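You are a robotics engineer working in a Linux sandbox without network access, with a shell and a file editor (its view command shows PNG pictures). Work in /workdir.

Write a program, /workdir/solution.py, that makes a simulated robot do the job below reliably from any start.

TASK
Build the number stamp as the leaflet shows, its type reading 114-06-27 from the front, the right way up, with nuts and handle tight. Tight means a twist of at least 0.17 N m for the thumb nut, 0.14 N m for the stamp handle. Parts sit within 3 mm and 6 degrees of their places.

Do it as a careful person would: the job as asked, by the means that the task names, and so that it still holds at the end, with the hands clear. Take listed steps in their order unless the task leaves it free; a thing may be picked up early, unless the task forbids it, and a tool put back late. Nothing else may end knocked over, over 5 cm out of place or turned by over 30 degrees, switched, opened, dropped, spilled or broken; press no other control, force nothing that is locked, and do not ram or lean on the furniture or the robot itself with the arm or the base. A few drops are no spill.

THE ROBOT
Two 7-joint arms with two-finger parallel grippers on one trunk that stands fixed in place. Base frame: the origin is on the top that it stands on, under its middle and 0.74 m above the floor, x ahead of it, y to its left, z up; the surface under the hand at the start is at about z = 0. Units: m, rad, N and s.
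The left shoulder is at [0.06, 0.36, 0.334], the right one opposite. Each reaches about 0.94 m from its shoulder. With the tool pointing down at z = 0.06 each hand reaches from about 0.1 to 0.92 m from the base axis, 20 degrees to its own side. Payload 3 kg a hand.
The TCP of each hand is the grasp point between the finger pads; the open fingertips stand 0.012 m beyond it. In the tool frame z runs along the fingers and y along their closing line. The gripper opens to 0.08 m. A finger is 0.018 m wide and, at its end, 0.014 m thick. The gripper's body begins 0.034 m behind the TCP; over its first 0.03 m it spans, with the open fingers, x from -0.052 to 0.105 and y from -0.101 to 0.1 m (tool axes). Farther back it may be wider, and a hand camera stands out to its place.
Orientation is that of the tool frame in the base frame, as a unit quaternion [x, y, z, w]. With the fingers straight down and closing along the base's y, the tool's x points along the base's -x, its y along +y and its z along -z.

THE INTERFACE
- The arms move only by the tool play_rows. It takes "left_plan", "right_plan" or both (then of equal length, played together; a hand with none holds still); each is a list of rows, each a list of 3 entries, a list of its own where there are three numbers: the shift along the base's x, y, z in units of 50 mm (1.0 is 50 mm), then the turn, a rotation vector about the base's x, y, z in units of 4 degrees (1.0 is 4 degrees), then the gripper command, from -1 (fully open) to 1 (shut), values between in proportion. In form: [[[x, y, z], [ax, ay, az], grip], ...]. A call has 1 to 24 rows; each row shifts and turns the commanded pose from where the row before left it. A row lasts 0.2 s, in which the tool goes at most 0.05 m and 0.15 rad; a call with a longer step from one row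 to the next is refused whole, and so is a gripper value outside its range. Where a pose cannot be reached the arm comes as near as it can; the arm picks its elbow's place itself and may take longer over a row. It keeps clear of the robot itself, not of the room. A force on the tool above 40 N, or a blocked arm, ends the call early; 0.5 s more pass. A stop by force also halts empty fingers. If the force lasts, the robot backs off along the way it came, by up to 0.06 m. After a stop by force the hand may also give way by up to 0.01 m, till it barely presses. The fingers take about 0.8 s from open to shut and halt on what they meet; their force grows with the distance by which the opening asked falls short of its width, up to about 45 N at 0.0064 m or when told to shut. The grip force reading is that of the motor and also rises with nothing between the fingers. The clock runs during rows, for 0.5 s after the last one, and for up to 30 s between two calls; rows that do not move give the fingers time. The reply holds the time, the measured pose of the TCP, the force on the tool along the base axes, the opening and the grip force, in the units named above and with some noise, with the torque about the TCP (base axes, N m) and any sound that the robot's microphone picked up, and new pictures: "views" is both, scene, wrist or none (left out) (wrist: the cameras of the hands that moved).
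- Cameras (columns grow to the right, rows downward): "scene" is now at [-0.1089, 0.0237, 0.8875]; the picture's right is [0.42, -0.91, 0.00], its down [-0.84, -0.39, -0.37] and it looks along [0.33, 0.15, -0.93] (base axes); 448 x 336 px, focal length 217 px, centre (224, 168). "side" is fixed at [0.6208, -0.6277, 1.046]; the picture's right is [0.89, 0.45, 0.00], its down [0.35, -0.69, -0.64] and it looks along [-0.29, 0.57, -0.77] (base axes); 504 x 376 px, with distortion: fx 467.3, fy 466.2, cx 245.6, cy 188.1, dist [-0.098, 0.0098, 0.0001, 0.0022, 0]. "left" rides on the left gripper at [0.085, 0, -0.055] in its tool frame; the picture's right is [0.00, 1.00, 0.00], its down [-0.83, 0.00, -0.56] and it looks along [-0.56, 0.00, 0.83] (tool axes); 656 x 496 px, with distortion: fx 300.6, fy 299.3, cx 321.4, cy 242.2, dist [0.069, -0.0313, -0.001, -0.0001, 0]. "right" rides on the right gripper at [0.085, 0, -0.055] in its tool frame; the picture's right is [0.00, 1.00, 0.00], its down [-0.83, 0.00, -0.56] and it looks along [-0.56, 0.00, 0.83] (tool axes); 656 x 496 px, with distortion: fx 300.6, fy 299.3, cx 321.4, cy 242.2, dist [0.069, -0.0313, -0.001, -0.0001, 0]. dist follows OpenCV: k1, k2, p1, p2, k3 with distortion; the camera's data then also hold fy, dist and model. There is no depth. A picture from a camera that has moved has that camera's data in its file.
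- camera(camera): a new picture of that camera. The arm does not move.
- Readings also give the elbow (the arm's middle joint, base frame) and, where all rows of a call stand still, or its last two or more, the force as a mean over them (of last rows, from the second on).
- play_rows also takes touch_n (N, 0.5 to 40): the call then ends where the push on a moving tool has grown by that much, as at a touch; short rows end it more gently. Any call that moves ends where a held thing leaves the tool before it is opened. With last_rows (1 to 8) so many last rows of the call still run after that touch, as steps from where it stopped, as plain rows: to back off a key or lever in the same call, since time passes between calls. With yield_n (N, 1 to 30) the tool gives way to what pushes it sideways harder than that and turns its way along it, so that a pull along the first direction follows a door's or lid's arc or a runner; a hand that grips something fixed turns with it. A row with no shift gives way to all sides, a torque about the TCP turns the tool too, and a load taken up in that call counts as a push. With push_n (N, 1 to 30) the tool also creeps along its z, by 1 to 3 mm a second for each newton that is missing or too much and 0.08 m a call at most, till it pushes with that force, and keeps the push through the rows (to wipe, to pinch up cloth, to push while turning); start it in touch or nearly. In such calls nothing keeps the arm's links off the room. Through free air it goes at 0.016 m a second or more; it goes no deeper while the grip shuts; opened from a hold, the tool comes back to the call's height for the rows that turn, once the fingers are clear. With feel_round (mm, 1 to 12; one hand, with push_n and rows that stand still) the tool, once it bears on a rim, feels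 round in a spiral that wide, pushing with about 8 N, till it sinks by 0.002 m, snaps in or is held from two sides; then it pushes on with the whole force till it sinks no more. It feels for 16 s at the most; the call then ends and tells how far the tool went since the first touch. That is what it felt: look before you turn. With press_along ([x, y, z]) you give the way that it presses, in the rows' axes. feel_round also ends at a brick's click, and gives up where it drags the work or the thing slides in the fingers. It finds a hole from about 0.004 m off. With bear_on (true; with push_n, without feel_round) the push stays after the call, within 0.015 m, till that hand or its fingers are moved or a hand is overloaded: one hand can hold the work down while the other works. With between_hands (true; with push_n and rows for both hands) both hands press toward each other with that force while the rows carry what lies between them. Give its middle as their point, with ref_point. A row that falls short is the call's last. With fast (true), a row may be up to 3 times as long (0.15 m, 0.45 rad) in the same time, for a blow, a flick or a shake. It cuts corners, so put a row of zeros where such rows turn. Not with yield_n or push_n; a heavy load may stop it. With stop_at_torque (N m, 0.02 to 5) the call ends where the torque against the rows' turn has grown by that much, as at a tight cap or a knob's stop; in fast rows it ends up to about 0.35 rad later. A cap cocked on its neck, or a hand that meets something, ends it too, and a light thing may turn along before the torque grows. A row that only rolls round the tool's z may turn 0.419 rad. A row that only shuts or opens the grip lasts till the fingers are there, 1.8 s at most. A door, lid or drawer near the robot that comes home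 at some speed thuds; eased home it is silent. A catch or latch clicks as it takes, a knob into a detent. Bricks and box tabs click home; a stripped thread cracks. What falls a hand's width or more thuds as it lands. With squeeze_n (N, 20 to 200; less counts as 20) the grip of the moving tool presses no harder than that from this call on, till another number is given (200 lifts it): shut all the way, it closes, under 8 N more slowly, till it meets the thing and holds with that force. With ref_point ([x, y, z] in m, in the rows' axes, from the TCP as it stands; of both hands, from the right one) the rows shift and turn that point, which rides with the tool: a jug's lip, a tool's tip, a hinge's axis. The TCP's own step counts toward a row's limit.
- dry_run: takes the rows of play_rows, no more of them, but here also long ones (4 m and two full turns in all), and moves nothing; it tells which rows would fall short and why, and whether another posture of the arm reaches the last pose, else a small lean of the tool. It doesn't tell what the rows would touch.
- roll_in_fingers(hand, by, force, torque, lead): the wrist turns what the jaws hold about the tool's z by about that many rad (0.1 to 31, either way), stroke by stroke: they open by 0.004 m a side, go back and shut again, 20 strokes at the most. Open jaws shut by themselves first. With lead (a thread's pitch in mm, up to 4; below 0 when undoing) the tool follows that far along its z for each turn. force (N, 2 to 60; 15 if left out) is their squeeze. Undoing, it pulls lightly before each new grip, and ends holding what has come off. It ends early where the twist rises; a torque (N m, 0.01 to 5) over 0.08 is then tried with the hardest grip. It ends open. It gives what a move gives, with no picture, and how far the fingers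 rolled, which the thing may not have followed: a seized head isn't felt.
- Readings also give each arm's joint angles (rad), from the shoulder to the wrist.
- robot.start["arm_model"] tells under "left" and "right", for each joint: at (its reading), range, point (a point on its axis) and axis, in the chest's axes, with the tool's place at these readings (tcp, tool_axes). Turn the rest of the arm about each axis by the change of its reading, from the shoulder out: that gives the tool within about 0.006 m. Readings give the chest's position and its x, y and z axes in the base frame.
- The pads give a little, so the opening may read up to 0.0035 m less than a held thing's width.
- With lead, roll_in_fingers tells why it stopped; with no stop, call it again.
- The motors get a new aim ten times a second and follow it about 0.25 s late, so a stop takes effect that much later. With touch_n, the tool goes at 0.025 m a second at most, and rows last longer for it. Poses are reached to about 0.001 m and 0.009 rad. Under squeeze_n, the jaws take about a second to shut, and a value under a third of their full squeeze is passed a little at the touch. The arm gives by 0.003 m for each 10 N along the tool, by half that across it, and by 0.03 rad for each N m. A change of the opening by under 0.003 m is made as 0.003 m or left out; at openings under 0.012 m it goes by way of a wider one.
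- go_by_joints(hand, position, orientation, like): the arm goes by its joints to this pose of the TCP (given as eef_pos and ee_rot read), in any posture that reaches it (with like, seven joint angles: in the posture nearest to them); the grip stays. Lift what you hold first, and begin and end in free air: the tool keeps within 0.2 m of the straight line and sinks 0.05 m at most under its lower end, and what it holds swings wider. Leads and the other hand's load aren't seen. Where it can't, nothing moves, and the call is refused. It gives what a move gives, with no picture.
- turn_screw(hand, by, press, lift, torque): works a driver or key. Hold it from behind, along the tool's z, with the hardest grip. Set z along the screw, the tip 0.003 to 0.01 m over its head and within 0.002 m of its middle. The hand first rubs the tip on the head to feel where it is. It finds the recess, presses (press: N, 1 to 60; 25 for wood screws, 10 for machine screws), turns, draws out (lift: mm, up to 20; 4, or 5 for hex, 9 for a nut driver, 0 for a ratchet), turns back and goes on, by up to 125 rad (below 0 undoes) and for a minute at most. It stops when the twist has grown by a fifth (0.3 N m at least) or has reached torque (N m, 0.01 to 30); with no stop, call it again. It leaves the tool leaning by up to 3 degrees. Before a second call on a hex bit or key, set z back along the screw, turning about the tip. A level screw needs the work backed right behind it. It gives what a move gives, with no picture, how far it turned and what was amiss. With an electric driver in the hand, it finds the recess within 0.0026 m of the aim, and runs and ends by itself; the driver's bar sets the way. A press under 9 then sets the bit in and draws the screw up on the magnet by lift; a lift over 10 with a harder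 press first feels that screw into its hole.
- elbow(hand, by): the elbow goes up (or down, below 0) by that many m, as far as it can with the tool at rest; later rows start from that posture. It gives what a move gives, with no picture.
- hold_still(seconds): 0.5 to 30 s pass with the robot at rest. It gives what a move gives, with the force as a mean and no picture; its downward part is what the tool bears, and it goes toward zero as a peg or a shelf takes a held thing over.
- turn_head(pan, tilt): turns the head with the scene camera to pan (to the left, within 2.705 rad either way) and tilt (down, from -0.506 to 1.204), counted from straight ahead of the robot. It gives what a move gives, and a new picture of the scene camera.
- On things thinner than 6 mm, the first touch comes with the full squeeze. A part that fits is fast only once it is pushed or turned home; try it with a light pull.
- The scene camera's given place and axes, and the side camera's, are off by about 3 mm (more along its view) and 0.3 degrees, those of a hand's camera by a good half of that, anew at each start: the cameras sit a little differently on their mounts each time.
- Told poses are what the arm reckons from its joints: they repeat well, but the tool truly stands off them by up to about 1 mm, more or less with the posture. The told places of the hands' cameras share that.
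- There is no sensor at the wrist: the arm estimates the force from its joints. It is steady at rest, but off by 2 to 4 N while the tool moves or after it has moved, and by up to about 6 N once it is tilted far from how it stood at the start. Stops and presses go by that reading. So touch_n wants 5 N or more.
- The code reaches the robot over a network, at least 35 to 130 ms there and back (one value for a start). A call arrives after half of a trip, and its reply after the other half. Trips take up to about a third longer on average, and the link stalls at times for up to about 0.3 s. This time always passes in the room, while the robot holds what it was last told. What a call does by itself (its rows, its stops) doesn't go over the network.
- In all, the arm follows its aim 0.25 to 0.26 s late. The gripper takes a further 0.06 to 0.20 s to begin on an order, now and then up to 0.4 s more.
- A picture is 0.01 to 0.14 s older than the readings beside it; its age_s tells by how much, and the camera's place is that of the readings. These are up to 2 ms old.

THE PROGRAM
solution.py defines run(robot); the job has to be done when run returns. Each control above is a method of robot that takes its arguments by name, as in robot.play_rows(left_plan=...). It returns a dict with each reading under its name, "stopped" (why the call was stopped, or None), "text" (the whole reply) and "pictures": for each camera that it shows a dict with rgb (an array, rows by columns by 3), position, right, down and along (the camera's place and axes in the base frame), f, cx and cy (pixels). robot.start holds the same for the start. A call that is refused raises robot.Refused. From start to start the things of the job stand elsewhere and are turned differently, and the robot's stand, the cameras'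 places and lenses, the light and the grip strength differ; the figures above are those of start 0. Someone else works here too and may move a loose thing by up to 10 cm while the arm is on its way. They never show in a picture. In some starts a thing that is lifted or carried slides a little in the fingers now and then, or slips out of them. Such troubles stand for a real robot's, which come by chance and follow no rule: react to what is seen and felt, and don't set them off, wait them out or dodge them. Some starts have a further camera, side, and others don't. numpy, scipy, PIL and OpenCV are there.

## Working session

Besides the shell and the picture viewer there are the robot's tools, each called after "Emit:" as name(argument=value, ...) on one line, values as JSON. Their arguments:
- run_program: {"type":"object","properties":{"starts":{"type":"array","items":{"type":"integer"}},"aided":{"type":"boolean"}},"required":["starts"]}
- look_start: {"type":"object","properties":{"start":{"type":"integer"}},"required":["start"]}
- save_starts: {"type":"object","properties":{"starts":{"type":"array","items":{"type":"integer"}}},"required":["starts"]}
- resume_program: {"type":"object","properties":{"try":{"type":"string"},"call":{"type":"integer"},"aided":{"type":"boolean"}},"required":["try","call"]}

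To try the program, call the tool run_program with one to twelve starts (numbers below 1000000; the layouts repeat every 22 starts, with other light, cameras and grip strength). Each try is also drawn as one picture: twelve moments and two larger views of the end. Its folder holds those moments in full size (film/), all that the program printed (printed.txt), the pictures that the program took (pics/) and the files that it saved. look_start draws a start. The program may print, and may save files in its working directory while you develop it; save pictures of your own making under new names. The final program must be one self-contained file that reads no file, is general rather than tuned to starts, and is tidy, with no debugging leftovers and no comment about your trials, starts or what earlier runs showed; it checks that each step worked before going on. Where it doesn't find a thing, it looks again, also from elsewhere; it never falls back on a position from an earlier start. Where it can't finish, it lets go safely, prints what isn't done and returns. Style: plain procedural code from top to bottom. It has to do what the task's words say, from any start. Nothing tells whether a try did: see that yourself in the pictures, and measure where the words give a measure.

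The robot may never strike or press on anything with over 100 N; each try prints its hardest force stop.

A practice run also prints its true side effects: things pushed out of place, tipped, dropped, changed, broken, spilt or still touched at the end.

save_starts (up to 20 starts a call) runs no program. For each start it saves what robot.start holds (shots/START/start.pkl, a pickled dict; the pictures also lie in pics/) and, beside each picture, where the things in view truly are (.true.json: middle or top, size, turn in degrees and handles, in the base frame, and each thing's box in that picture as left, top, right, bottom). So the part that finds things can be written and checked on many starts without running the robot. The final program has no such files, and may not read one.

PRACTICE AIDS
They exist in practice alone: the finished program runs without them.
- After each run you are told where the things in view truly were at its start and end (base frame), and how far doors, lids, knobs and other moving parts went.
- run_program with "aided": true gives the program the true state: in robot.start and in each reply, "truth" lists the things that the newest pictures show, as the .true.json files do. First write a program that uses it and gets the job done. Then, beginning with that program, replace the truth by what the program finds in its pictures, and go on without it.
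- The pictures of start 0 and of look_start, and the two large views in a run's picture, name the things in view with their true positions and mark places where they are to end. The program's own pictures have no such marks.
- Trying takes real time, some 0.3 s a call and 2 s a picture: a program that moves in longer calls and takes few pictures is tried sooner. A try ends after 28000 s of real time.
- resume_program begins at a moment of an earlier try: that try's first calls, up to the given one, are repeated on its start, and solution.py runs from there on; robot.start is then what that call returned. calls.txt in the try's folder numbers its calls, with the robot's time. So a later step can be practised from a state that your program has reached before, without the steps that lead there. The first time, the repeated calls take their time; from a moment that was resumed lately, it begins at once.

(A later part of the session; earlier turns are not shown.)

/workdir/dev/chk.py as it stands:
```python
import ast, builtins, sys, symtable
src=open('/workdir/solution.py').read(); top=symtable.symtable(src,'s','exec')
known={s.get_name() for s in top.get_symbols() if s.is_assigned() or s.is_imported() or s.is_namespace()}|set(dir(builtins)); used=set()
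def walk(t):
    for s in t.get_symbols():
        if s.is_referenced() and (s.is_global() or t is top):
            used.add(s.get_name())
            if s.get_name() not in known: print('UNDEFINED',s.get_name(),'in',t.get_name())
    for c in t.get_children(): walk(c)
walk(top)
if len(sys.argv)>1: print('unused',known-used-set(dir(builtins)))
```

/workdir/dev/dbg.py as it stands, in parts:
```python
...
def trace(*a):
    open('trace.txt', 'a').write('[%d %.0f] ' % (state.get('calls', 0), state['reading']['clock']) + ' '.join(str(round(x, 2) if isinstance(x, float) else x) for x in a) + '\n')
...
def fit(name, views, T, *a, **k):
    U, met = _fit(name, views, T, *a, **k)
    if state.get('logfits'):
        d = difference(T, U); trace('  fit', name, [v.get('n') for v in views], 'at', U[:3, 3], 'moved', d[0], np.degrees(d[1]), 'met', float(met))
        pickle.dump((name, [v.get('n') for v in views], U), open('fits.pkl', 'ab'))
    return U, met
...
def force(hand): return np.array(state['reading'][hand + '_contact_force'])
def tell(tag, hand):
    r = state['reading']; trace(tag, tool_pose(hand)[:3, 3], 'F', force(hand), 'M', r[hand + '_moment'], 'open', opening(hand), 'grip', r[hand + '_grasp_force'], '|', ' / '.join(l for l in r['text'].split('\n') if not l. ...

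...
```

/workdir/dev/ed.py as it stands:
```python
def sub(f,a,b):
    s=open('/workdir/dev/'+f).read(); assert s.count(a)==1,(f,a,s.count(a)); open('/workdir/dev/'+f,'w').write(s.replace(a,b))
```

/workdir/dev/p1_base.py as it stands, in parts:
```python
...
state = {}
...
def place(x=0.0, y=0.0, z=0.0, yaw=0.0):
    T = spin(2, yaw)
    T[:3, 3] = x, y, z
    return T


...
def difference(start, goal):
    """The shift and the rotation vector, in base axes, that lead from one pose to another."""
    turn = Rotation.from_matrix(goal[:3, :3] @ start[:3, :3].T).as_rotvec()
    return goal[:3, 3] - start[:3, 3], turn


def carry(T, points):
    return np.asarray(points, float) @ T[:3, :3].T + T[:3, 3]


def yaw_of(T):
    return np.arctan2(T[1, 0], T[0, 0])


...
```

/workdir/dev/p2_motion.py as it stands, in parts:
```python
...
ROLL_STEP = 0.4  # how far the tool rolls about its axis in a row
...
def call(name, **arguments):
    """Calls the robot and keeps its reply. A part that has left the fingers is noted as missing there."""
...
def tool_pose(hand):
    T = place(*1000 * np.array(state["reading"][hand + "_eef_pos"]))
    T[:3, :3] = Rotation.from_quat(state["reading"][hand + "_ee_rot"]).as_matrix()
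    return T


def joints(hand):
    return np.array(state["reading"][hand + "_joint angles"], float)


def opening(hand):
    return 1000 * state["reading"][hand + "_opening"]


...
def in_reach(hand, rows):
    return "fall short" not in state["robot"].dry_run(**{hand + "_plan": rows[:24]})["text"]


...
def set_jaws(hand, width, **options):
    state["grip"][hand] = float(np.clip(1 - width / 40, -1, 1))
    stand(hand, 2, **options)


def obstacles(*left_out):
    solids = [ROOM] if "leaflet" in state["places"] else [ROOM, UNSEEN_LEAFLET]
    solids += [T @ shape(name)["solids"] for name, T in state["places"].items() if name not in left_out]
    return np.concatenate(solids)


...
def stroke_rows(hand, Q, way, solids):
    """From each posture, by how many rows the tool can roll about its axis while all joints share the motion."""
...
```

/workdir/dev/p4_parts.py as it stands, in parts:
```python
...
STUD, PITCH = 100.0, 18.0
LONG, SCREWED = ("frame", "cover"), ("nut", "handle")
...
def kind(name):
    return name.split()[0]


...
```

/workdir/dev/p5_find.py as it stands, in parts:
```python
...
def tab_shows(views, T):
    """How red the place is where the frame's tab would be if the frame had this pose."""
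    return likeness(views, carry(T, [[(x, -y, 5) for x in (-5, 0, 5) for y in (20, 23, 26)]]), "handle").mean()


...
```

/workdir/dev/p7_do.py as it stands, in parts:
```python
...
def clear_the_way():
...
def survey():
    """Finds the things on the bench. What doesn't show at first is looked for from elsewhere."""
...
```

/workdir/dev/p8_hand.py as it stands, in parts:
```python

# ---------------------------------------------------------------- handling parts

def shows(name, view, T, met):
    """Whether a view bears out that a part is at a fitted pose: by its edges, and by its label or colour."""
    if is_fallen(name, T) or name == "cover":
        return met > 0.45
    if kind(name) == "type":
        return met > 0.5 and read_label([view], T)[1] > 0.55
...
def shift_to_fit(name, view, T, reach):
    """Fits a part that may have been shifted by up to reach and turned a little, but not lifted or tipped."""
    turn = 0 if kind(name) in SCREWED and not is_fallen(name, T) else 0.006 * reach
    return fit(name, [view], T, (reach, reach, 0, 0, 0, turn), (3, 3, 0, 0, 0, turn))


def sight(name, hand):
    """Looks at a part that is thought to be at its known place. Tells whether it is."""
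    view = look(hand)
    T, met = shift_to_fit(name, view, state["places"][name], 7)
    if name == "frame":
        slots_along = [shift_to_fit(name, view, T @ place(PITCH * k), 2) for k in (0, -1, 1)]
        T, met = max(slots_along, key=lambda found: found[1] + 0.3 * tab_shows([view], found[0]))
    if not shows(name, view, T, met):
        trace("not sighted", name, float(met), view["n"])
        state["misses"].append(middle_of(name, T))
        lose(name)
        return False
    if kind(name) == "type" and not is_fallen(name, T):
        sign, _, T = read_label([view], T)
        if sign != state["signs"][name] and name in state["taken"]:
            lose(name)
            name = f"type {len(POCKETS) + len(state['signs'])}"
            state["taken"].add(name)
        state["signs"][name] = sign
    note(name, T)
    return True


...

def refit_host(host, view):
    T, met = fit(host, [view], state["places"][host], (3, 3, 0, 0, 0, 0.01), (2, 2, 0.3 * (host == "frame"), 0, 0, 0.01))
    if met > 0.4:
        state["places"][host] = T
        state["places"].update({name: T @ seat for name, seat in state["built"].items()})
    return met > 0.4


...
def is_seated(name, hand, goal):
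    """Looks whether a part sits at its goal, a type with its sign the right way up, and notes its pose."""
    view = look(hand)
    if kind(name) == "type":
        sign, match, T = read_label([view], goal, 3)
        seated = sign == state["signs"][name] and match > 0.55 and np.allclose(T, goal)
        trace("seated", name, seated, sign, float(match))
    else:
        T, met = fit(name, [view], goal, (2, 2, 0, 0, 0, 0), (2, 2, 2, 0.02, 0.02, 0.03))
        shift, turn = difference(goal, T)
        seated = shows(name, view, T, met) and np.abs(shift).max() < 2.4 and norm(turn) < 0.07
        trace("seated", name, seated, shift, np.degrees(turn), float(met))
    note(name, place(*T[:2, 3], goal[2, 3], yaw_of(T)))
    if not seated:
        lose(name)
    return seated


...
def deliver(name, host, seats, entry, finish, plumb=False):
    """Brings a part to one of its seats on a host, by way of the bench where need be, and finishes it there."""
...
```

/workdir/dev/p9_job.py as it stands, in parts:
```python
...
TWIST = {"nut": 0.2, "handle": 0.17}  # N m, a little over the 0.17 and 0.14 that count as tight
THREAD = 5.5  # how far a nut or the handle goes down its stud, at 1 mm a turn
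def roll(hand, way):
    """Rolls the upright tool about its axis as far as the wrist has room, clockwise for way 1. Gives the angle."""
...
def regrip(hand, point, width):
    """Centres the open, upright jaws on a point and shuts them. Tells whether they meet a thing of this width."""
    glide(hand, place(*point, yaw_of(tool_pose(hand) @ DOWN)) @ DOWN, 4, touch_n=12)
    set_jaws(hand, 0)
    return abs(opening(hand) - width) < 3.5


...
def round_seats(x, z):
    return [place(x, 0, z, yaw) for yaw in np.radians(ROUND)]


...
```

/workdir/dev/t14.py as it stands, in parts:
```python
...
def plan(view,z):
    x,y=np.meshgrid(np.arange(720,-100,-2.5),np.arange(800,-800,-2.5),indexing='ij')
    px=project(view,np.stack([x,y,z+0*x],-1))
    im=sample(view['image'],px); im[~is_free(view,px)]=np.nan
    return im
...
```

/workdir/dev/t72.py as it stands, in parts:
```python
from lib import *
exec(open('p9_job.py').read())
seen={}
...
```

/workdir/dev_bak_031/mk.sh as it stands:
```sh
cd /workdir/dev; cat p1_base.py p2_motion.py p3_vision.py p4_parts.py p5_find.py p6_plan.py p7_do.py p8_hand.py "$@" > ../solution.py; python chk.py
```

View /tmp/m.png

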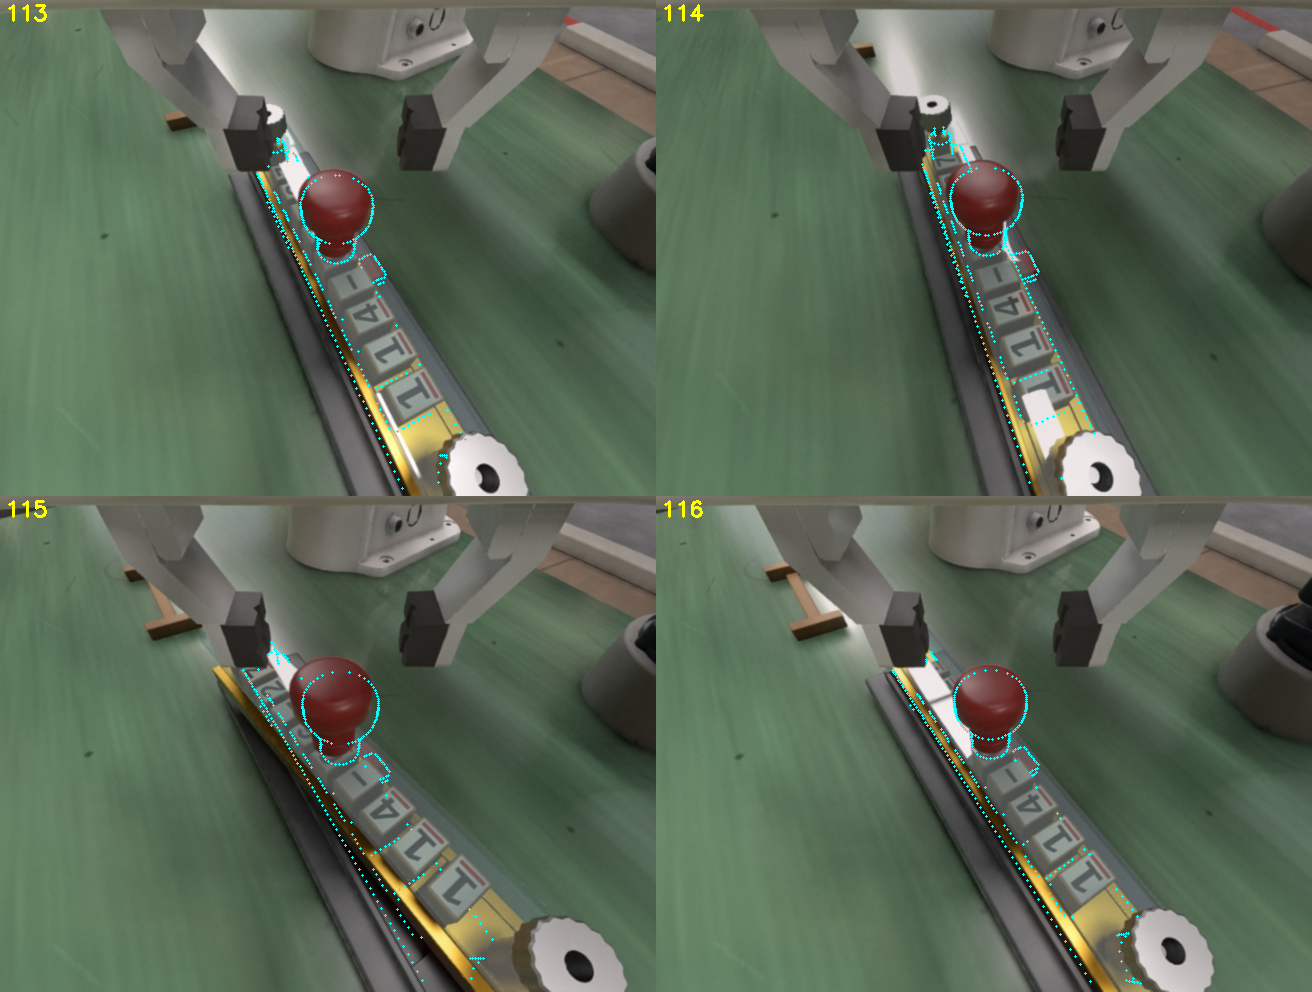

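```bash
cd /workdir/runs; grep -h "screwed" 03[3-9]_*/trace.txt 04*/trace.txt | awk '{ if ($4=="handle") print $4,$5,$6; else print $4,$6,$7}' | sort -k1,1 -k2,2 -k3,3n | awk '{k=$1" "$2; a[k]=a[k]" "$3} END{for(k in a) print k":"a[k]}'; for f in 03[3-9]_*/trace.txt 04*/trace.txt; do n=$(grep -c "screwed" $f); if [ $n -gt 3 ]; then echo $f; grep -e screwed -e "no roll" -e checked -e "passed its limit" $f | cut -c1-150; fi; done; grep "contact" 049_start147/trace.txt | cut -c1-120
```

```text
handle False: 2.73 4.14 4.68 9.26
nut True: -0.35 -0.31 -0.28 -0.21 -0.14 -0.03 -0.02 -0.0 0.05 0.12 0.19 0.19 0.2 0.2 0.25 0.26 0.3 0.35 0.37 0.38 0.39 0.4 0.41 0.44 0.45 0.46 0.47 0.47 0.48 0.48 0.49 0.51 0.52 0.52 0.55 0.56 0.56 0.57 0.59 0.6 0.6 0.6 0.6 0.62 0.63 0.63 0.63 0.63 0.64 0.64 0.66 0.66 0.66 0.68 0.7 0.7 0.7 0.72 0.73 0.74 0.74 0.75 0.75 0.77 0.78 0.78 0.79 0.79 0.8 0.82 0.83 0.83 0.84 0.85 0.85 0.86 0.87 0.88 0.88 0.89 0.9 0.91 0.92 0.97 0.97 0.97 0.98 0.98 0.99 1.03 1.03 1.04 1.09 1.12 1.13 1.14 1.2 1.21 1.21 1.27 1.28 1.47 1.49 1.74
handle True: -1.03 -0.84 -0.76 -0.07 -0.05 0.17 0.2 0.22 0.27 0.29 0.31 0.34 0.36 0.39 0.43 0.45 0.46 0.5 0.51 0.52 0.54 0.58 0.61 0.68 0.69 0.72 0.72 0.75 0.76 0.76 0.79 0.8 0.84 0.86 0.96 1.06 1.14 1.18 1.27 1.29 1.34 1.36 1.43 1.45 1.46 1.48 1.53 1.55 1.64 1.79 2.07 2.84
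nut False: -0.47 -0.46 -0.42 -0.3 -0.1 0.05 0.2 0.21 0.25 0.39 0.43 0.43 0.44 0.49 0.49 0.65 0.69 0.73 0.78 0.79 0.84 0.91 0.95 0.96 0.99 1.08 1.29 1.32 1.39 1.43 1.64 2.24 2.27 2.39 2.47
038_start100/trace.txt
[542 676] checked None [-0.2  0.8 14. ] lean 0.1 Fz -1.3 Mz -0.03 op 35.3 g 0.1 |    []
[545 678] screwed nut 1 False 1.08 0.95 True
[583 734] checked the twist at the wrist rose to the torque asked for [-0.6  0.6 15. ] lean 0.1 Fz -1.1 Mz -0.07 op 36.0 g 0.0 |    []
[586 736] screwed nut 1 True 0.89 0.92 True
[690 872] checked None [ 0.3 -0.4 15. ] lean 0.2 Fz -0.6 Mz 0.04 op 35.0 g 0.1 |    []
[693 874] screwed nut 2 False 1.32 0.82 True
[731 931] checked the twist at the wrist rose to the torque asked for [ 0.1 -0.2 15.6] lean 0.3 Fz 2.5 Mz 0.04 op 36.0 g 0.1 |    []
[734 933] screwed nut 2 True 1.74 0.92 True
[834 1071] checked the twist at the wrist rose to the torque asked for [-0.  -0.5 28.9] lean 0.3 Fz 0.8 Mz 0.0 op 44.4 g 0.0 |    []
[837 1073] screwed handle True 0.75 0.82 True
038_start102/trace.txt
[655 889] checked the twist at the wrist rose to the torque asked for [ 0.3  0.6 14.8] lean 0.0 Fz 1.0 Mz 0.03 op 35.2 g 0.0 |    []
[658 891] screwed nut 1 True 0.74 0.93 True
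[883 1278] checked None [ 0.4  0.5 14.2] lean 0.6 Fz -1.4 Mz 0.13 op 35.2 g 0.1 |    []
[886 1279] screwed nut 2 False 0.43 0.8 True
[917 1327] checked the twist at the wrist rose to the torque asked for [-0.1 -0.5 16.2] lean 0.1 Fz -0.4 Mz 0.2 op 34.8 g 0.2 |    []
[920 1329] screwed nut 2 True 0.56 0.84 True
[1035 1480] checked the twist at the wrist rose to the torque asked for [-0.5 -0.2 27.8] lean 0.3 Fz -0.2 Mz 0.09 op 44.4 g 0.0 |    []
[1038 1482] screwed handle True 0.52 0.88 True
039_start106/trace.txt
[78 98] STOP play_rows stopped in row 5 (left hand): the force on the tool passed its limit at 122 N (the readings are from after the stop); the comma
[78 101] felt [244.5 100.1  36.3] F [ 1.5 -0.7 -1.6] M [0.05, 0.14, 0.07] open 34.7 grip 35.4 | left joints allow a turn about the tool's z of: [3.84,
[495 610] checked the twist at the wrist rose to the torque asked for [-0.1  0.3 14.1] lean 0.4 Fz -0.4 Mz -0.03 op 35.0 g 0.0 |    []
[498 612] screwed nut 1 True 0.35 0.87 True
[609 759] checked None [-0.9 -1.5 15.6] lean 0.8 Fz 2.6 Mz 0.17 op 35.0 g 0.1 |    []
[612 761] screwed nut 2 False 0.2 0.84 True
[636 812] checked the twist at the wrist rose to the torque asked for [ 1.2  0.9 17.9] lean 0.8 Fz 1.2 Mz 0.11 op 35.0 g 0.0 |    []
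[639 814] screwed nut 2 True 0.19 0.88 True
[785 1014] checked the twist at the wrist rose to the torque asked for [-0.  -0.7 28.6] lean 0.1 Fz -2.0 Mz -0.12 op 44.6 g 0.1 |    []
[788 1016] screwed handle True 0.45 0.88 True
039_start111/trace.txt
[722 716] checked the twist at the wrist rose to the torque asked for [ 0.2 -0.2 13.7] lean 0.0 Fz -0.5 Mz -0.28 op 35.0 g 0.1 |    []
[725 717] screwed nut 1 True 0.83 0.86 True
[861 905] checked None [ 0.5 -0.5 14.1] lean 0.2 Fz -2.2 Mz -0.29 op 35.1 g 0.0 |    []
[864 907] screwed nut 2 False 1.29 0.79 True
[902 964] checked the twist at the wrist rose to the torque asked for [-0.1 -0.3 15.9] lean 0.3 Fz -0.4 Mz -0.09 op 35.0 g 0.0 |    []
[905 966] screwed nut 2 True 0.63 0.87 True
[1008 1116] checked the twist at the wrist rose to the torque asked for [-0.2  0.1 28.2] lean 0.4 Fz -1.2 Mz -0.35 op 44.5 g 0.2 |    []
[1011 1118] screwed handle True 0.8 0.85 True
039_start112/trace.txt
[561 750] checked None [-0.2 -0.7 14.1] lean 0.2 Fz 0.2 Mz -0.12 op 35.0 g 0.1 |    []
[564 752] screwed nut 1 False 0.69 0.96 True
[595 802] checked the twist at the wrist rose to the torque asked for [-0.7 -0.1 16.5] lean 0.3 Fz 0.7 Mz -0.1 op 34.9 g 0.2 |    []
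[598 804] screwed nut 1 True 0.84 0.91 True
[706 952] checked None [ 0.3 -0.1 15.2] lean 0.2 Fz 0.0 Mz -0.15 op 35.0 g 0.0 |    []
[709 954] screwed nut 2 False 0.73 0.79 True
[740 1006] checked the twist at the wrist rose to the torque asked for [-0.  -0.6 16.3] lean 0.5 Fz -0.8 Mz -0.16 op 34.9 g 0.1 |    []
[743 1008] screwed nut 2 True 0.39 0.84 True
[849 1161] checked the twist at the wrist rose to the torque asked for [ 0.9  0.  28.3] lean 0.0 Fz 1.5 Mz 0.02 op 43.4 g 0.2 |    []
[852 1163] screwed handle True 0.84 0.94 True
040_start105/trace.txt
[641 873] checked the twist at the wrist rose to the torque asked for [ 0.3  0.2 14.6] lean 0.0 Fz -0.4 Mz 0.25 op 36.1 g 0.1 |    []
[644 875] screwed nut 1 True 0.8 0.94 True
[748 1031] checked None [-0.4  0.3 14.5] lean 0.3 Fz 1.0 Mz 0.1 op 35.3 g 0.0 |    []
[751 1033] screwed nut 2 False 0.79 0.82 True
[782 1081] checked None [-0.   1.  16.7] lean 0.3 Fz -0.4 Mz 0.13 op 34.2 g 0.0 |    []
[785 1083] screwed nut 2 False 0.39 0.89 False
[816 1144] checked the twist at the wrist rose to the torque asked for [-0.1  1.1 16.2] lean 0.3 Fz -0.1 Mz 0.08 op 35.0 g 0.2 |    []
[819 1146] screwed nut 2 True 0.46 0.87 True
[922 1296] checked the twist at the wrist rose to the torque asked for [ 0.2  0.3 28.4] lean 0.3 Fz -0.8 Mz 0.24 op 44.1 g 0.1 |    []
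[925 1298] screwed handle True 0.5 0.9 True
040_start106/trace.txt
[497 620] checked the twist at the wrist rose to the torque asked for [-0.5  0.1 14.3] lean 0.2 Fz -0.6 Mz -0.09 op 36.0 g 0.1 |    []
[500 622] screwed nut 1 True 0.6 0.91 True
[654 892] checked None [ 0.4  0.9 14.3] lean 0.8 Fz 1.5 Mz -0.01 op 35.0 g 0.1 |    []
[657 894] screwed nut 2 False -0.47 0.84 True
[681 936] checked the twist at the wrist rose to the torque asked for [ 0.2 -0.4 16.6] lean 0.6 Fz 3.3 Mz 0.03 op 35.0 g 0.0 |    []
[684 938] screwed nut 2 True 0.57 0.86 True
[829 1140] checked the twist at the wrist rose to the torque asked for [ 0.2  0.2 28.3] lean 0.5 Fz 0.4 Mz -0.2 op 44.6 g 0.0 |    []
[832 1142] screwed handle True 0.39 0.83 True
040_start108/trace.txt
[550 644] no roll room
[553 646] screwed nut 1 False 2.39 0.92 True
[561 656] no roll room
[564 658] screwed nut 1 False 2.27 0.91 True
[572 667] no roll room
[575 669] screwed nut 1 False 2.47 0.92 True
[583 679] no roll room
[586 681] screwed nut 1 False 2.24 0.93 True
040_start113/trace.txt
[770 1083] checked None [-0.8  0.2 13.3] lean 0.5 Fz -0.6 Mz -0.1 op 35.5 g 0.1 |    []
[773 1085] screwed nut 1 False 1.39 0.92 True
[811 1145] checked the twist at the wrist rose to the torque asked for [-0.5  0.9 15.3] lean 0.3 Fz -0.4 Mz -0.06 op 35.0 g 0.0 |    []
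[814 1147] screwed nut 1 True 1.03 0.94 True
[926 1296] checked the twist at the wrist rose to the torque asked for [ 0.8  0.3 15.3] lean 0.2 Fz 0.6 Mz 0.16 op 34.8 g 0.0 |    []
[929 1298] screwed nut 2 True 0.4 0.93 True
[1040 1445] checked the twist at the wrist rose to the torque asked for [ 0.   0.5 28. ] lean 0.5 Fz -0.2 Mz -0.14 op 44.5 g 0.0 |    []
[1043 1447] screwed handle True 1.79 0.82 True
043_start108/trace.txt
[527 652] checked None [ 0.9  1.  13.5] lean 0.3 Fz -0.2 Mz 0.02 op 35.7 g 0.0 |    []
[530 654] screwed nut 1 False 0.05 0.94 True
[554 690] checked None [ 1.7  0.7 16.8] lean 0.2 Fz -1.2 Mz -0.02 op 35.0 g 0.0 |    []
[557 692] screwed nut 1 False 1.64 0.81 True
[602 768] checked the twist at the wrist rose to the torque asked for [ 0.4  0.6 14.7] lean 0.1 Fz -0.5 Mz 0.07 op 35.0 g 0.1 |    []
[605 770] screwed nut 1 True 0.2 0.89 True
[742 949] checked the twist at the wrist rose to the torque asked for [ 0.3  0.8 15.5] lean 0.3 Fz -2.3 Mz 0.03 op 36.0 g 0.0 |    []
[745 951] screwed nut 2 True -0.28 0.9 True
[869 1110] checked the twist at the wrist rose to the torque asked for [ 0.4  0.5 28.3] lean 0.3 Fz -1.1 Mz 0.09 op 44.6 g 0.0 |    []
[872 1112] screwed handle True 1.45 0.86 True
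043_start114/trace.txt
[539 734] checked None [ 0.3 -0.7 13.8] lean 0.3 Fz 0.3 Mz 0.08 op 35.1 g 0.0 |    []
[542 736] screwed nut 1 False 0.84 0.82 True
[573 786] checked the twist at the wrist rose to the torque asked for [-0.6  0.1 16.7] lean 0.1 Fz 0.2 Mz 0.08 op 34.9 g 0.1 |    []
[576 788] screwed nut 1 True 0.62 0.89 True
[694 958] checked None [ 1.2  0.3 14.5] lean 1.0 Fz 0.6 Mz 0.35 op 35.1 g 0.0 |    []
[697 961] screwed nut 2 False -0.3 0.82 True
[721 1029] checked None [ 0.2 -0.3 16.1] lean 0.4 Fz 0.3 Mz 0.12 op 35.3 g 0.1 |    []
[724 1031] screwed nut 2 False 0.99 0.88 True
[755 1081] checked None [-0.1  0.  16.1] lean 1.3 Fz 0.9 Mz 0.09 op 35.1 g 0.1 |    []
[758 1083] screwed nut 2 False 0.25 0.85 True
[782 1139] checked the twist at the wrist rose to the torque asked for [-0.4  0.2 17.1] lean 0.4 Fz 0.3 Mz 0.11 op 34.9 g 0.1 |    []
[785 1141] screwed nut 2 True 0.88 0.82 True
[906 1314] checked the twist at the wrist rose to the torque asked for [-0.1  0.1 28.2] lean 0.0 Fz 0.3 Mz 0.18 op 44.3 g 0.0 |    []
[909 1316] screwed handle True 0.86 0.9 True
043_start115/trace.txt
[514 664] checked None [-0.3 -0.5 14.4] lean 0.0 Fz 1.6 Mz -0.14 op 34.3 g 0.0 |    []
[517 666] screwed nut 1 False 0.43 0.88 True
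[548 712] checked None [-0.8 -0.7 17.7] lean 0.0 Fz 0.9 Mz -0.07 op 34.8 g 0.0 |    []
[551 714] screwed nut 1 False -0.46 0.92 True
[575 769] checked None [-0.9 -0.5 18. ] lean 0.3 Fz 1.7 Mz -0.09 op 35.1 g 0.2 |    []
[578 771] screwed nut 1 False -0.42 0.94 True
[602 827] checked None [-0.6  0.7 19. ] lean 0.1 Fz 1.1 Mz 0.02 op 35.4 g 0.1 |    []
[605 828] screwed nut 1 False 0.91 0.92 True
[732 1011] checked the twist at the wrist rose to the torque asked for [ 0.1  0.4 14.3] lean 0.2 Fz 1.5 Mz 0.14 op 35.1 g 0.2 |    []
[735 1013] screwed nut 1 True 0.85 0.87 True
[1060 1304] checked None [-0.   0.3 15.8] lean 0.3 Fz 2.1 Mz 0.05 op 34.8 g 0.1 |    []
[1063 1307] screwed nut 2 False 0.44 0.86 True
[1126 1382] checked the twist at the wrist rose to the torque asked for [ 0.4  0.3 16.7] lean 0.2 Fz 1.8 Mz 0.0 op 34.8 g 0.1 |    []
[1129 1384] screwed nut 2 True 0.66 0.9 True
[1156 1414] STOP play_rows stopped in row 8 (right hand): the force on the tool passed its limit at 69 N (the readings are from after the stop); the c
[1166 1428] screwed handle False 2.73 0.25 False
043_start117/trace.txt
[527 643] checked None [ 0.5  0.3 15.7] lean 0.3 Fz -0.1 Mz -0.02 op 34.5 g 0.0 |    []
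[530 645] screwed nut 1 False 0.21 0.85 True
[554 688] checked the twist at the wrist rose to the torque asked for [ 0.7 -0.3 17.3] lean 0.3 Fz 0.9 Mz -0.05 op 34.8 g 0.1 |    []
[557 690] screwed nut 1 True 0.68 0.89 True
[690 905] checked the twist at the wrist rose to the torque asked for [-0.   1.5 15.5] lean 0.4 Fz -0.2 Mz -0.02 op 35.1 g 0.0 |    []
[693 908] screwed nut 2 True 0.2 0.85 True
[807 1067] checked the twist at the wrist rose to the torque asked for [ 0.4 -0.9 28.8] lean 0.3 Fz -1.8 Mz 0.16 op 44.4 g 0.1 |    []
[810 1069] screwed handle True 0.17 0.8 True
044_start115/trace.txt
[692 721] no roll room
[695 724] screwed nut 1 False 0.78 0.92 True
[726 774] checked the twist at the wrist rose to the torque asked for [-0.2 -0.9 16.7] lean 0.1 Fz 2.1 Mz -0.03 op 34.6 g 0.1 |    []
[729 776] screwed nut 1 True 0.98 0.89 True
[1072 1034] checked the twist at the wrist rose to the torque asked for [ 0.3  0.7 15.6] lean 0.0 Fz 2.6 Mz 0.0 op 34.6 g 0.1 |    []
[1075 1036] screwed nut 2 True 0.3 0.92 True
[1208 1237] checked the twist at the wrist rose to the torque asked for [-0.8  1.  27.4] lean 0.2 Fz 0.3 Mz 0.0 op 44.2 g 0.0 |    []
[1211 1239] screwed handle True 0.2 0.72 True
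045_start125/trace.txt
[482 569] checked the twist at the wrist rose to the torque asked for [-0.  -0.5 14.2] lean 0.0 Fz 0.3 Mz 0.05 op 35.2 g 0.0 |    []
[485 571] screwed nut 1 True 0.6 0.89 True
[596 739] checked None [-0.2 -0.4 15.1] lean 0.4 Fz -0.2 Mz 0.02 op 34.8 g 0.1 |    []
[599 741] screwed nut 2 False -0.1 0.87 True
[623 784] checked the twist at the wrist rose to the torque asked for [-0.3  0.4 16.5] lean 0.1 Fz -1.7 Mz -0.16 op 34.8 g 0.1 |    []
[626 786] screwed nut 2 True 0.66 0.83 True
[737 942] checked the twist at the wrist rose to the torque asked for [-0.3 -0.5 28.2] lean 0.3 Fz -0.7 Mz 0.02 op 44.4 g 0.1 |    []
[740 945] screwed handle True 0.96 0.89 True
048_start137/trace.txt
[681 754] no roll room
[684 757] screwed nut 1 False 1.43 0.83 True
[781 852] checked the twist at the wrist rose to the torque asked for [-0.2 -1.3 17. ] lean 0.3 Fz 0.0 Mz -0.04 op 34.8 g 0.1 |    []
[784 854] screwed nut 1 True 1.27 0.77 True
[1404 1312] checked the twist at the wrist rose to the torque asked for [ 0.6 -0.  15.4] lean 0.9 Fz 0.4 Mz -0.13 op 34.8 g 0.1 |    []
[1407 1315] screwed nut 2 True 0.19 0.93 True
[1542 1512] checked the twist at the wrist rose to the torque asked for [-0.3  0.1 28.7] lean 0.5 Fz -0.3 Mz 0.08 op 44.3 g 0.0 |    []
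[1545 1514] screwed handle True 0.46 0.86 True
049_start141/trace.txt
[398 526] STOP play_rows stopped in row 7 (left hand): the force on the tool passed its limit at 40 N (the readings are from after the stop); the comm
[398 528] down [245.3  74.7  63.9] F [0.2 0.7 2.3] M [-0.28, 0.05, -0.03] open 29.2 grip 22.0 | left joints allow a turn about the tool's z of: [3.84,
[512 692] checked None [-0.4 -0.1 13.5] lean 0.3 Fz -0.2 Mz -0.1 op 35.2 g 0.1 |    []
[515 694] screwed nut 1 False 0.49 0.94 True
[539 741] checked the twist at the wrist rose to the torque asked for [ 0.6  0.6 17. ] lean 0.2 Fz -0.5 Mz 0.0 op 34.9 g 0.0 |    []
[542 743] screwed nut 1 True 0.99 0.85 True
[653 916] checked the twist at the wrist rose to the torque asked for [ 0.2  0.7 14.3] lean 0.3 Fz 1.1 Mz -0.06 op 35.0 g 0.1 |    []
[656 919] screwed nut 2 True 0.75 0.91 True
[766 1082] checked the twist at the wrist rose to the torque asked for [-0.1  0.4 28.5] lean 0.1 Fz -1.3 Mz -0.02 op 44.3 g 0.0 |    []
[769 1085] screwed handle True 0.72 0.92 True
049_start142/trace.txt
[527 657] checked the twist at the wrist rose to the torque asked for [ 0.2  0.7 14.9] lean 0.1 Fz 0.3 Mz 0.05 op 35.9 g 0.1 |    []
[530 659] screwed nut 1 True 0.64 0.82 True
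[641 828] checked the twist at the wrist rose to the torque asked for [ 0.2  0.3 14. ] lean 0.4 Fz -2.4 Mz 0.01 op 35.1 g 0.1 |    []
[644 830] screwed nut 2 True 0.6 0.92 True
[803 1107] STOP play_rows stopped in row 12 (left hand): the force on the tool passed its limit at 42 N (the readings are from after the stop); the co
[811 1122] screwed handle False 9.26 0.26 False
[926 1301] checked the twist at the wrist rose to the torque asked for [ 0.6 -1.1 29.4] lean 0.3 Fz -1.5 Mz -0.23 op 44.5 g 0.1 |    []
[929 1303] screwed handle True 0.51 0.9 True
049_start143/trace.txt
[511 661] checked the twist at the wrist rose to the torque asked for [ 0.  -0.1 15.7] lean 0.1 Fz 1.4 Mz -0.15 op 35.0 g 0.0 |    []
[514 664] screwed nut 1 True 0.72 0.91 True
[625 845] checked None [ 0.3  0.7 14.7] lean 0.5 Fz 1.0 Mz 0.13 op 35.3 g 0.0 |    []
[628 847] screwed nut 2 False 0.65 0.88 True
[659 897] checked None [ 0.3  1.7 16.7] lean 0.2 Fz 2.5 Mz 0.11 op 35.0 g 0.1 |    []
[662 899] screwed nut 2 False 0.96 0.88 True
[693 952] checked the twist at the wrist rose to the torque asked for [ 0.1  1.  16.2] lean 0.2 Fz -1.6 Mz 0.1 op 35.0 g 0.0 |    []
[696 955] screwed nut 2 True 0.48 0.88 True
[803 1108] checked the twist at the wrist rose to the torque asked for [-0.1  0.8 28.1] lean 0.3 Fz 0.9 Mz -0.05 op 44.0 g 0.0 |    []
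[806 1111] screwed handle True 1.43 0.88 True
049_start147/trace.txt
[342 368] STOP play_rows stopped in row 1 (left hand): the force on the tool passed its limit at 40 N (the readings are from after the stop); the comm
[489 560] checked None [ 0.3 -0.3 14.5] lean 0.1 Fz 0.7 Mz 0.12 op 35.2 g 0.0 |    []
[492 562] screwed nut 1 False 0.49 0.89 True
[523 613] checked the twist at the wrist rose to the torque asked for [ 0.1  0.8 15.6] lean 0.1 Fz 1.4 Mz 0.07 op 34.8 g 0.0 |    []
[526 615] screwed nut 1 True 0.48 0.92 True
[637 770] checked None [-0.   0.4 14.1] lean 0.3 Fz -0.4 Mz -0.16 op 35.2 g 0.0 |    []
[640 772] screwed nut 2 False 0.95 0.86 True
[671 824] checked the twist at the wrist rose to the torque asked for [-0.2  0.4 16.1] lean 0.1 Fz 0.5 Mz -0.19 op 34.8 g 0.1 |    []
[674 826] screwed nut 2 True 0.97 0.88 True
[784 983] checked the twist at the wrist rose to the torque asked for [ 0.8 -0.5 28.8] lean 0.5 Fz 0.3 Mz 0.13 op 44.4 g 0.1 |    []
[787 985] screwed handle True 2.84 0.66 True
[791 989] STOP play_rows stopped in row 6 (right hand): the force on the tool passed its limit at 60 N (the readings are from after the stop); the com
[796 995] STOP play_rows stopped in row 1 (right hand): the force on the tool passed its limit at 52 N (the readings are from after the stop); the com
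[799 998] screwed handle False 4.68 0.55 True
[803 1002] STOP play_rows stopped in row 6 (right hand): the force on the tool passed its limit at 96 N (the readings are from after the stop); the co
[811 1012] screwed handle False 4.14 0.18 False
[877 1112] checked the twist at the wrist rose to the torque asked for [-0.1 -0.4 28.7] lean 0.2 Fz 0.1 Mz -0.02 op 44.2 g 0.1 |    []
[880 1115] screwed handle True 2.07 0.81 True
[402 432] contact [-0.2 -0.6 20.2] lean 0.1 Fz 1.8 Mz 0.07 op 22.4 g 23.3 |    []
[550 646] contact [ 0.1  0.7 20.8] lean 0.5 Fz 1.3 Mz -0.19 op 21.8 g 23.9 |    []
[697 855] contact [-0.2 -1.5 34. ] lean 0.8 Fz 1.0 Mz -0.04 op 28.4 g 24.1 |    []
```

```bash
cd /workdir/runs; grep -A12 "===== handle" 049_start142/trace.txt | cut -c1-250; echo; grep -A14 "===== handle" 043_start115/trace.txt | cut -c1-250; cat ../dev/mk.sh; cat ../dev/x14.py | head -40; cat ../dev/final.py
```

```text
[644 830] ===== handle None direct right 0.29 [-1.  0.  0.  0.  0.  1.  0.  0. -0.  0. -1. 28.] 46 46 [ 469.04 -239.81    0.  ]
[650 842] colour handle 0.77
[655 847] at grasp [-0.59 -0.58  0.3 ] [-0.11 -0.46 -0.34]
[657 850] bad grip 0.0
[666 864] hunt handle 0 [111, 112, 113] [(3.87, array([ 422., -159.,   13.]))]
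[674 881] inspect handle [114, 115, 116, 117] 3.83 0.76 [ 421.83 -158.98   12.44] 76.52 0 TRUE None
[674 881] ===== handle None relay 77->75 right 0.52 [-0.07  0.76 -0.64  0.    0.08  0.65  0.76  0.    0.99  0.   -0.1  28.  ] 46 46 [ 409.69 -146.37    8.24]
[682 909] at grasp [-0.64 -0.13 -0.47] [-0.13  0.18  0.27]
[691 918] STOP play_rows stopped in row 8 (right hand): the force on the tool changed by as much as was asked; the commanded pose now lies on the row's line, as far along as the tool got
[700 937] hunt handle 0 [122, 123, 124] [(3.53, array([360.,  -0.,  13.]))]
[708 957] inspect handle [125, 126, 127, 128] 3.57 0.73 [359.34  -0.83  13.18] 72.95 0 TRUE None
[708 957] ===== handle None relay 73->0 left 0.96 [-0.35  0.85 -0.39  0.    0.57  0.52  0.63  0.    0.74  0.   -0.67 28.  ] 46 46 [342.13  -0.56   7.91]
[717 976] at grasp [-0.38 -0.39 -0.02] [-0.02  0.23 -0.2 ]
[727 988] STOP play_rows stopped in row 8 (left hand): the force on the tool changed by as much as was asked; the commanded pose now lies on the row's line, as far along as the tool got
[736 1007] hunt handle 0 [133, 134, 135] [(3.76, array([361.,  -0.,  18.]))]
[744 1027] inspect handle [136, 137, 138, 139] 3.77 0.84 [360.58  -0.15  18.  ] 0.0 0 TRUE None
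[744 1027] ===== handle None direct left 0.32 [-1.  0.  0.  0.  0.  1.  0.  0. -0.  0. -1. 28.] 46 46 [360.58  -0.15   0.  ]
[747 1037] colour handle 0.9
[752 1041] at grasp [-0.04  0.06  0.1 ] [ 0.15 -0.06 -0.13]
[764 1053] down [245.1   0.3  92.9] F [-2.3  2.   4.7] M [-0.12, -0.01, -0.02] open 28.5 grip 21.1 | left joints allow a turn about the tool's z of: [3.316, -3.316]
[764 1053] err [ 0.3  -0.52  0.25] [-0.07  0.18 -0.05]
[764 1053] contact [ 0.3 -0.4 33.7] lean 0.3 Fz 4.7 Mz -0.02 op 28.5 g 21.1 |    []
[803 1107] STOP play_rows stopped in row 12 (left hand): the force on the tool passed its limit at 42 N (the readings are from after the stop); the commanded pose is now the measured one
[808 1118] STOP play_rows stopped in row 2 (left hand): the held thing left the tool; the commanded pose is now the measured one
[811 1122] colour handle 0.55
[811 1122] screwed handle False 9.26 0.26 False
[926 1288] STOP roll_in_fingers the twist at the wrist rose to the torque asked for
[926 1301] checked the twist at the wrist rose to the torque asked for [ 0.6 -1.1 29.4] lean 0.3 Fz -1.5 Mz -0.23 op 44.5 g 0.1 |    []
[929 1303] colour handle 0.75

[1129 1384] ===== handle None direct right 2.87 [-1.  0.  0.  0.  0.  1.  0.  0. -0.  0. -1. 28.] 46 46 [ 438.84 -517.76    0.  ]
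[1135 1396] colour handle 0.82
[1140 1400] at grasp [-0.45  0.05 -0.5 ] [0. 0. 0.]
[1144 1404] refused right [-0.33  0.12 -0.06  2.69  0.03  0.34 -0.42] [-0.62  0.27  1.52  2.72  2.54 -0.49 -0.12] [ 438. -517.   93.] [ 245. -199.  123.]
[1145 1406] refused right [-0.44  0.19  0.69  2.7   1.3  -0.07 -0.28] [-0.62  0.27  1.52  2.72  2.54 -0.49 -0.12] [ 468. -328.   97.] [ 245. -199.  123.]
[1154 1412] STOP play_rows stopped in row 8 (right hand): the force on the tool changed by as much as was asked; the commanded pose now lies on the row's line, as far along as the tool got
[1154 1414] down [ 245.2 -197.9   92.1] F [ 0.4 -0.9  2. ] M [0.14, 0.1, 0.12] open 28.1 grip 36.1 | right joints allow a turn about the tool's z of: [2.443, -4.014] / stopped in row 8 (right hand): the force on the tool changed by as much as was ask
[1154 1414] err [ 0.2  -1.15 -0.37] [-0.26 -0.06  0.12]
[1154 1414] contact [ 0.3  0.3 32.9] lean 0.4 Fz 2.0 Mz 0.12 op 28.1 g 36.1 |    []
[1156 1414] STOP play_rows stopped in row 8 (right hand): the force on the tool passed its limit at 69 N (the readings are from after the stop); the commanded pose is now the measured one
[1166 1428] colour handle 0.04
[1166 1428] screwed handle False 2.73 0.25 False
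[1179 1450] hunt handle 0 [142, 143, 144] [(1.25, array([ 167., -234.,   21.])), (1.23, array([ 177., -217.,   52.]))]
[1194 1480] inspect handle [145, 146, 147, 148] 1.45 0.34 [ 178.68 -228.53   49.54] 59.11 0 TRUE None
[1206 1509] refused right [ 0.75 -0.14 -0.02  2.76  1.67  0.76  0.52] [ 0.  -0.9  0.   1.9  0.   1.7 -0.3] [315. -26. 188.] [ 310. -360.  722.]
cd /workdir/dev; cat p1_base.py p2_motion.py p3_vision.py p4_parts.py p5_find.py p5b_hunt.py p6_plan.py p7_do.py p8_hand.py "$@" > ../solution.py; python chk.py

def build():
    global set_down
    clear_the_way(); survey()
    deliver("frame", "jig", [place(z=17)], 7, leave)
    rng = np.random.default_rng(int(abs(state["places"]["jig"][1, 3]) * 10))
    real = set_down
    def lay(hand, plan):
        gap = rng.uniform(2, 10); J = state["places"]["jig"]
        for side, along, flip in itertools.product((1, -1), (rng.uniform(-20, 20), 0), (0, np.pi)):
            goal = J @ place(along, side * (34 + 15 + gap), 27, flip)
            way = access("cover", hand, goal, plan["G"], 30, (0, 8))
            if way["cost"] < np.inf and come_over(hand, way):
                glide(hand, raised(goal, way["drop"]) @ plan["G"], 8); state["held"].pop(hand); state["missing"]["cover"] = goal
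                set_jaws(hand, 46); rise(hand); trace("LAID", goal[:3, 3]); return
        trace("could not lay"); real(hand, plan)
    plan = plan_move("cover", state["places"]["cover"], free_spots("cover"))
    take("cover", plan); hand = plan["hand"]
    state["held"][hand] = "cover", state["held"][hand][1] @ OVERTURNED
    set_down = lay
    hand_over(hand, plan)
    set_down = real
    checkpoint("laid")
    if not deliver("cover", "frame", [place(z=34), place(z=34, yaw=np.pi)], 13, leave):
        return "cover"
"""Builds the plain program from the dev files: drops the debugging lines."""
import re, subprocess, sys
files='p1_base p2_motion p3_vision p4_parts p5_find p5b_hunt p6_plan p7_do p8_hand p9_job'.split()
src=''.join(open(f'/workdir/dev/{f}.py').read() for f in files)
drop=re.compile(r'\s*(trace|tell|st|checkpoint|held_truth|begin)\(|.* and trace\(')
out='\n'.join(l for l in src.split('\n') if not drop.match(l))
out=out.replace('state["mount"][hand], met = camera_mount(views)','state["mount"][hand], _ = camera_mount(views)')
compile(out,'s','exec')
open('/workdir/solution.py','w').write(out)
subprocess.run(['python','/workdir/dev/chk.py','u'])
```

```bash
cd /workdir/dev; cat > ed1.py <<'E'
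from ed import sub
sub('p8_hand.py', '''    if name == "frame":
        slots_along = [shift_to_fit(name, view, T @ place(PITCH * k), 2) for k in (0, -1, 1)]
        T, met = max(slots_along, key=lambda found: found[1] + 0.3 * tab_shows([view], found[0]))
''', '''    if name in LONG:
        along = [shift_to_fit(name, view, T @ place(x), 2) for x in LIKE_PLACES[name]]
        T, met = max(along, key=lambda found: found[1] + 0.3 * (name == "frame") * tab_shows([view], found[0]))
''')
sub('p8_hand.py', '''# ---------------------------------------------------------------- handling parts

''', '''# ---------------------------------------------------------------- handling parts

IN_JIG = place(z=17)
LIKE_PLACES = {"frame": (0, -PITCH, PITCH), "cover": range(-28, 29, 4)}  # shifts along a part at which most of its edges fit too


''')
sub('p8_hand.py', '''def refit_host(host, view):
    T, met = fit(host, [view], state["places"][host], (3, 3, 0, 0, 0, 0.01), (2, 2, 0.3 * (host == "frame"), 0, 0, 0.01))
    if met > 0.4:
        state["places"][host] = T
        state["places"].update({name: T @ seat for name, seat in state["built"].items()})
    return met > 0.4
''', '''def refit_host(host, view):
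    """Corrects the pose of the jig, or of the frame as far as the jig gives it room, and of what is built on it."""
    T, met = fit(host, [view], state["places"][host], (3, 3, 0, 0, 0, 0.01), (2, 2, 0.3 * (host == "frame"), 0, 0, 0.01))
    if met > 0.4 and (host == "jig" or norm(difference(state["places"]["jig"] @ IN_JIG, T)[0]) < 3.5):
        state["places"][host] = T
        state["places"].update({name: T @ seat for name, seat in state["built"].items()})
''')
sub('p8_hand.py', '''np.abs(shift).max() < 2.4 and''', '''np.abs(shift).max() < (3.5 if name == "cover" else 2.4) and''')
sub('p9_job.py', '''"jig", [place(z=17)], 7''', '''"jig", [IN_JIG], 7''')
E
python ed1.py
cat > x15.py <<'E'

def probe_truth(tag, hand, name):
    v = state["robot"].camera(camera=hand); ts = v.get("truth") or []
    r = state["reading"]
    trace(tag, name, 'Mz', r[hand + '_moment'][2], 'F', force(hand), 'op %.1f' % opening(hand), 'z %.1f' % tool_pose(hand)[2, 3],
          [(t['name'][-6:], np.round(np.array(t['centre']) * 1000, 1).tolist(), t['yaw'], t['tilt']) for t in ts if 'frame' in t['name'] or kind(name) in t['name']])

def roll2(hand, way, **options):
    row = [[0, 0, 0], list(way * tool_pose(hand)[:3, 2] * np.degrees(ROLL_STEP) / 4), state["grip"][hand]]
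    rows = [row] * stroke_rows(hand, joints(hand), way, obstacles())[0]
    while rows and not in_reach(hand, rows):
        rows = rows[:-2]
    before = tool_pose(hand); m0 = state["reading"][hand + '_moment'][2]
    if rows: call("play_rows", **{hand + "_plan": rows}, **options)
    a = (yaw_of(before) - yaw_of(tool_pose(hand)) + 0.3) % (2 * np.pi) - 0.3
    trace('  rolled %.1f of %.1f' % (a, ROLL_STEP * len(rows)), 'Mz before', m0)
    return a

def run_down(name, plan, home, angle):
    hand, turned = plan["hand"], 0.0
    for strokes in range(22):
        turned += roll2(hand, 1, stop_at_torque=0.5)
        probe_truth('stroke %d %.1f' % (strokes, turned), hand, name)
        set_jaws(hand, plan["width"] + 8)
        roll(hand, -1)
        if not regrip(hand, carry(home, [0, 0, plan["G"][2, 3] + max(0.5, THREAD - 1 - turned / 6)]), plan["width"]):
            return False
        if turned > 45:
            break
    stopped = call("roll_in_fingers", hand=hand, by=3, force=60, torque=TWIST[kind(name)], lead=1.0)["stopped"]
    tell("checked", hand)
    return True

def build():
    clear_the_way(); survey()
    deliver("frame", "jig", [IN_JIG], 7, leave)
    deliver("cover", "frame", [place(z=34), place(z=34, yaw=np.pi)], 13, leave)
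    for name, x in (("nut 1", -STUD), ("nut 2", STUD)):
        deliver(name, "frame", round_seats(x, 45), 3, screw_home, plumb=True)
    deliver("handle", "frame", round_seats(0, 47.5), 3, screw_home, plumb=True)
E
sh mk.sh p9_job.py dbg.py x15.py
```

```text
(no output)
```

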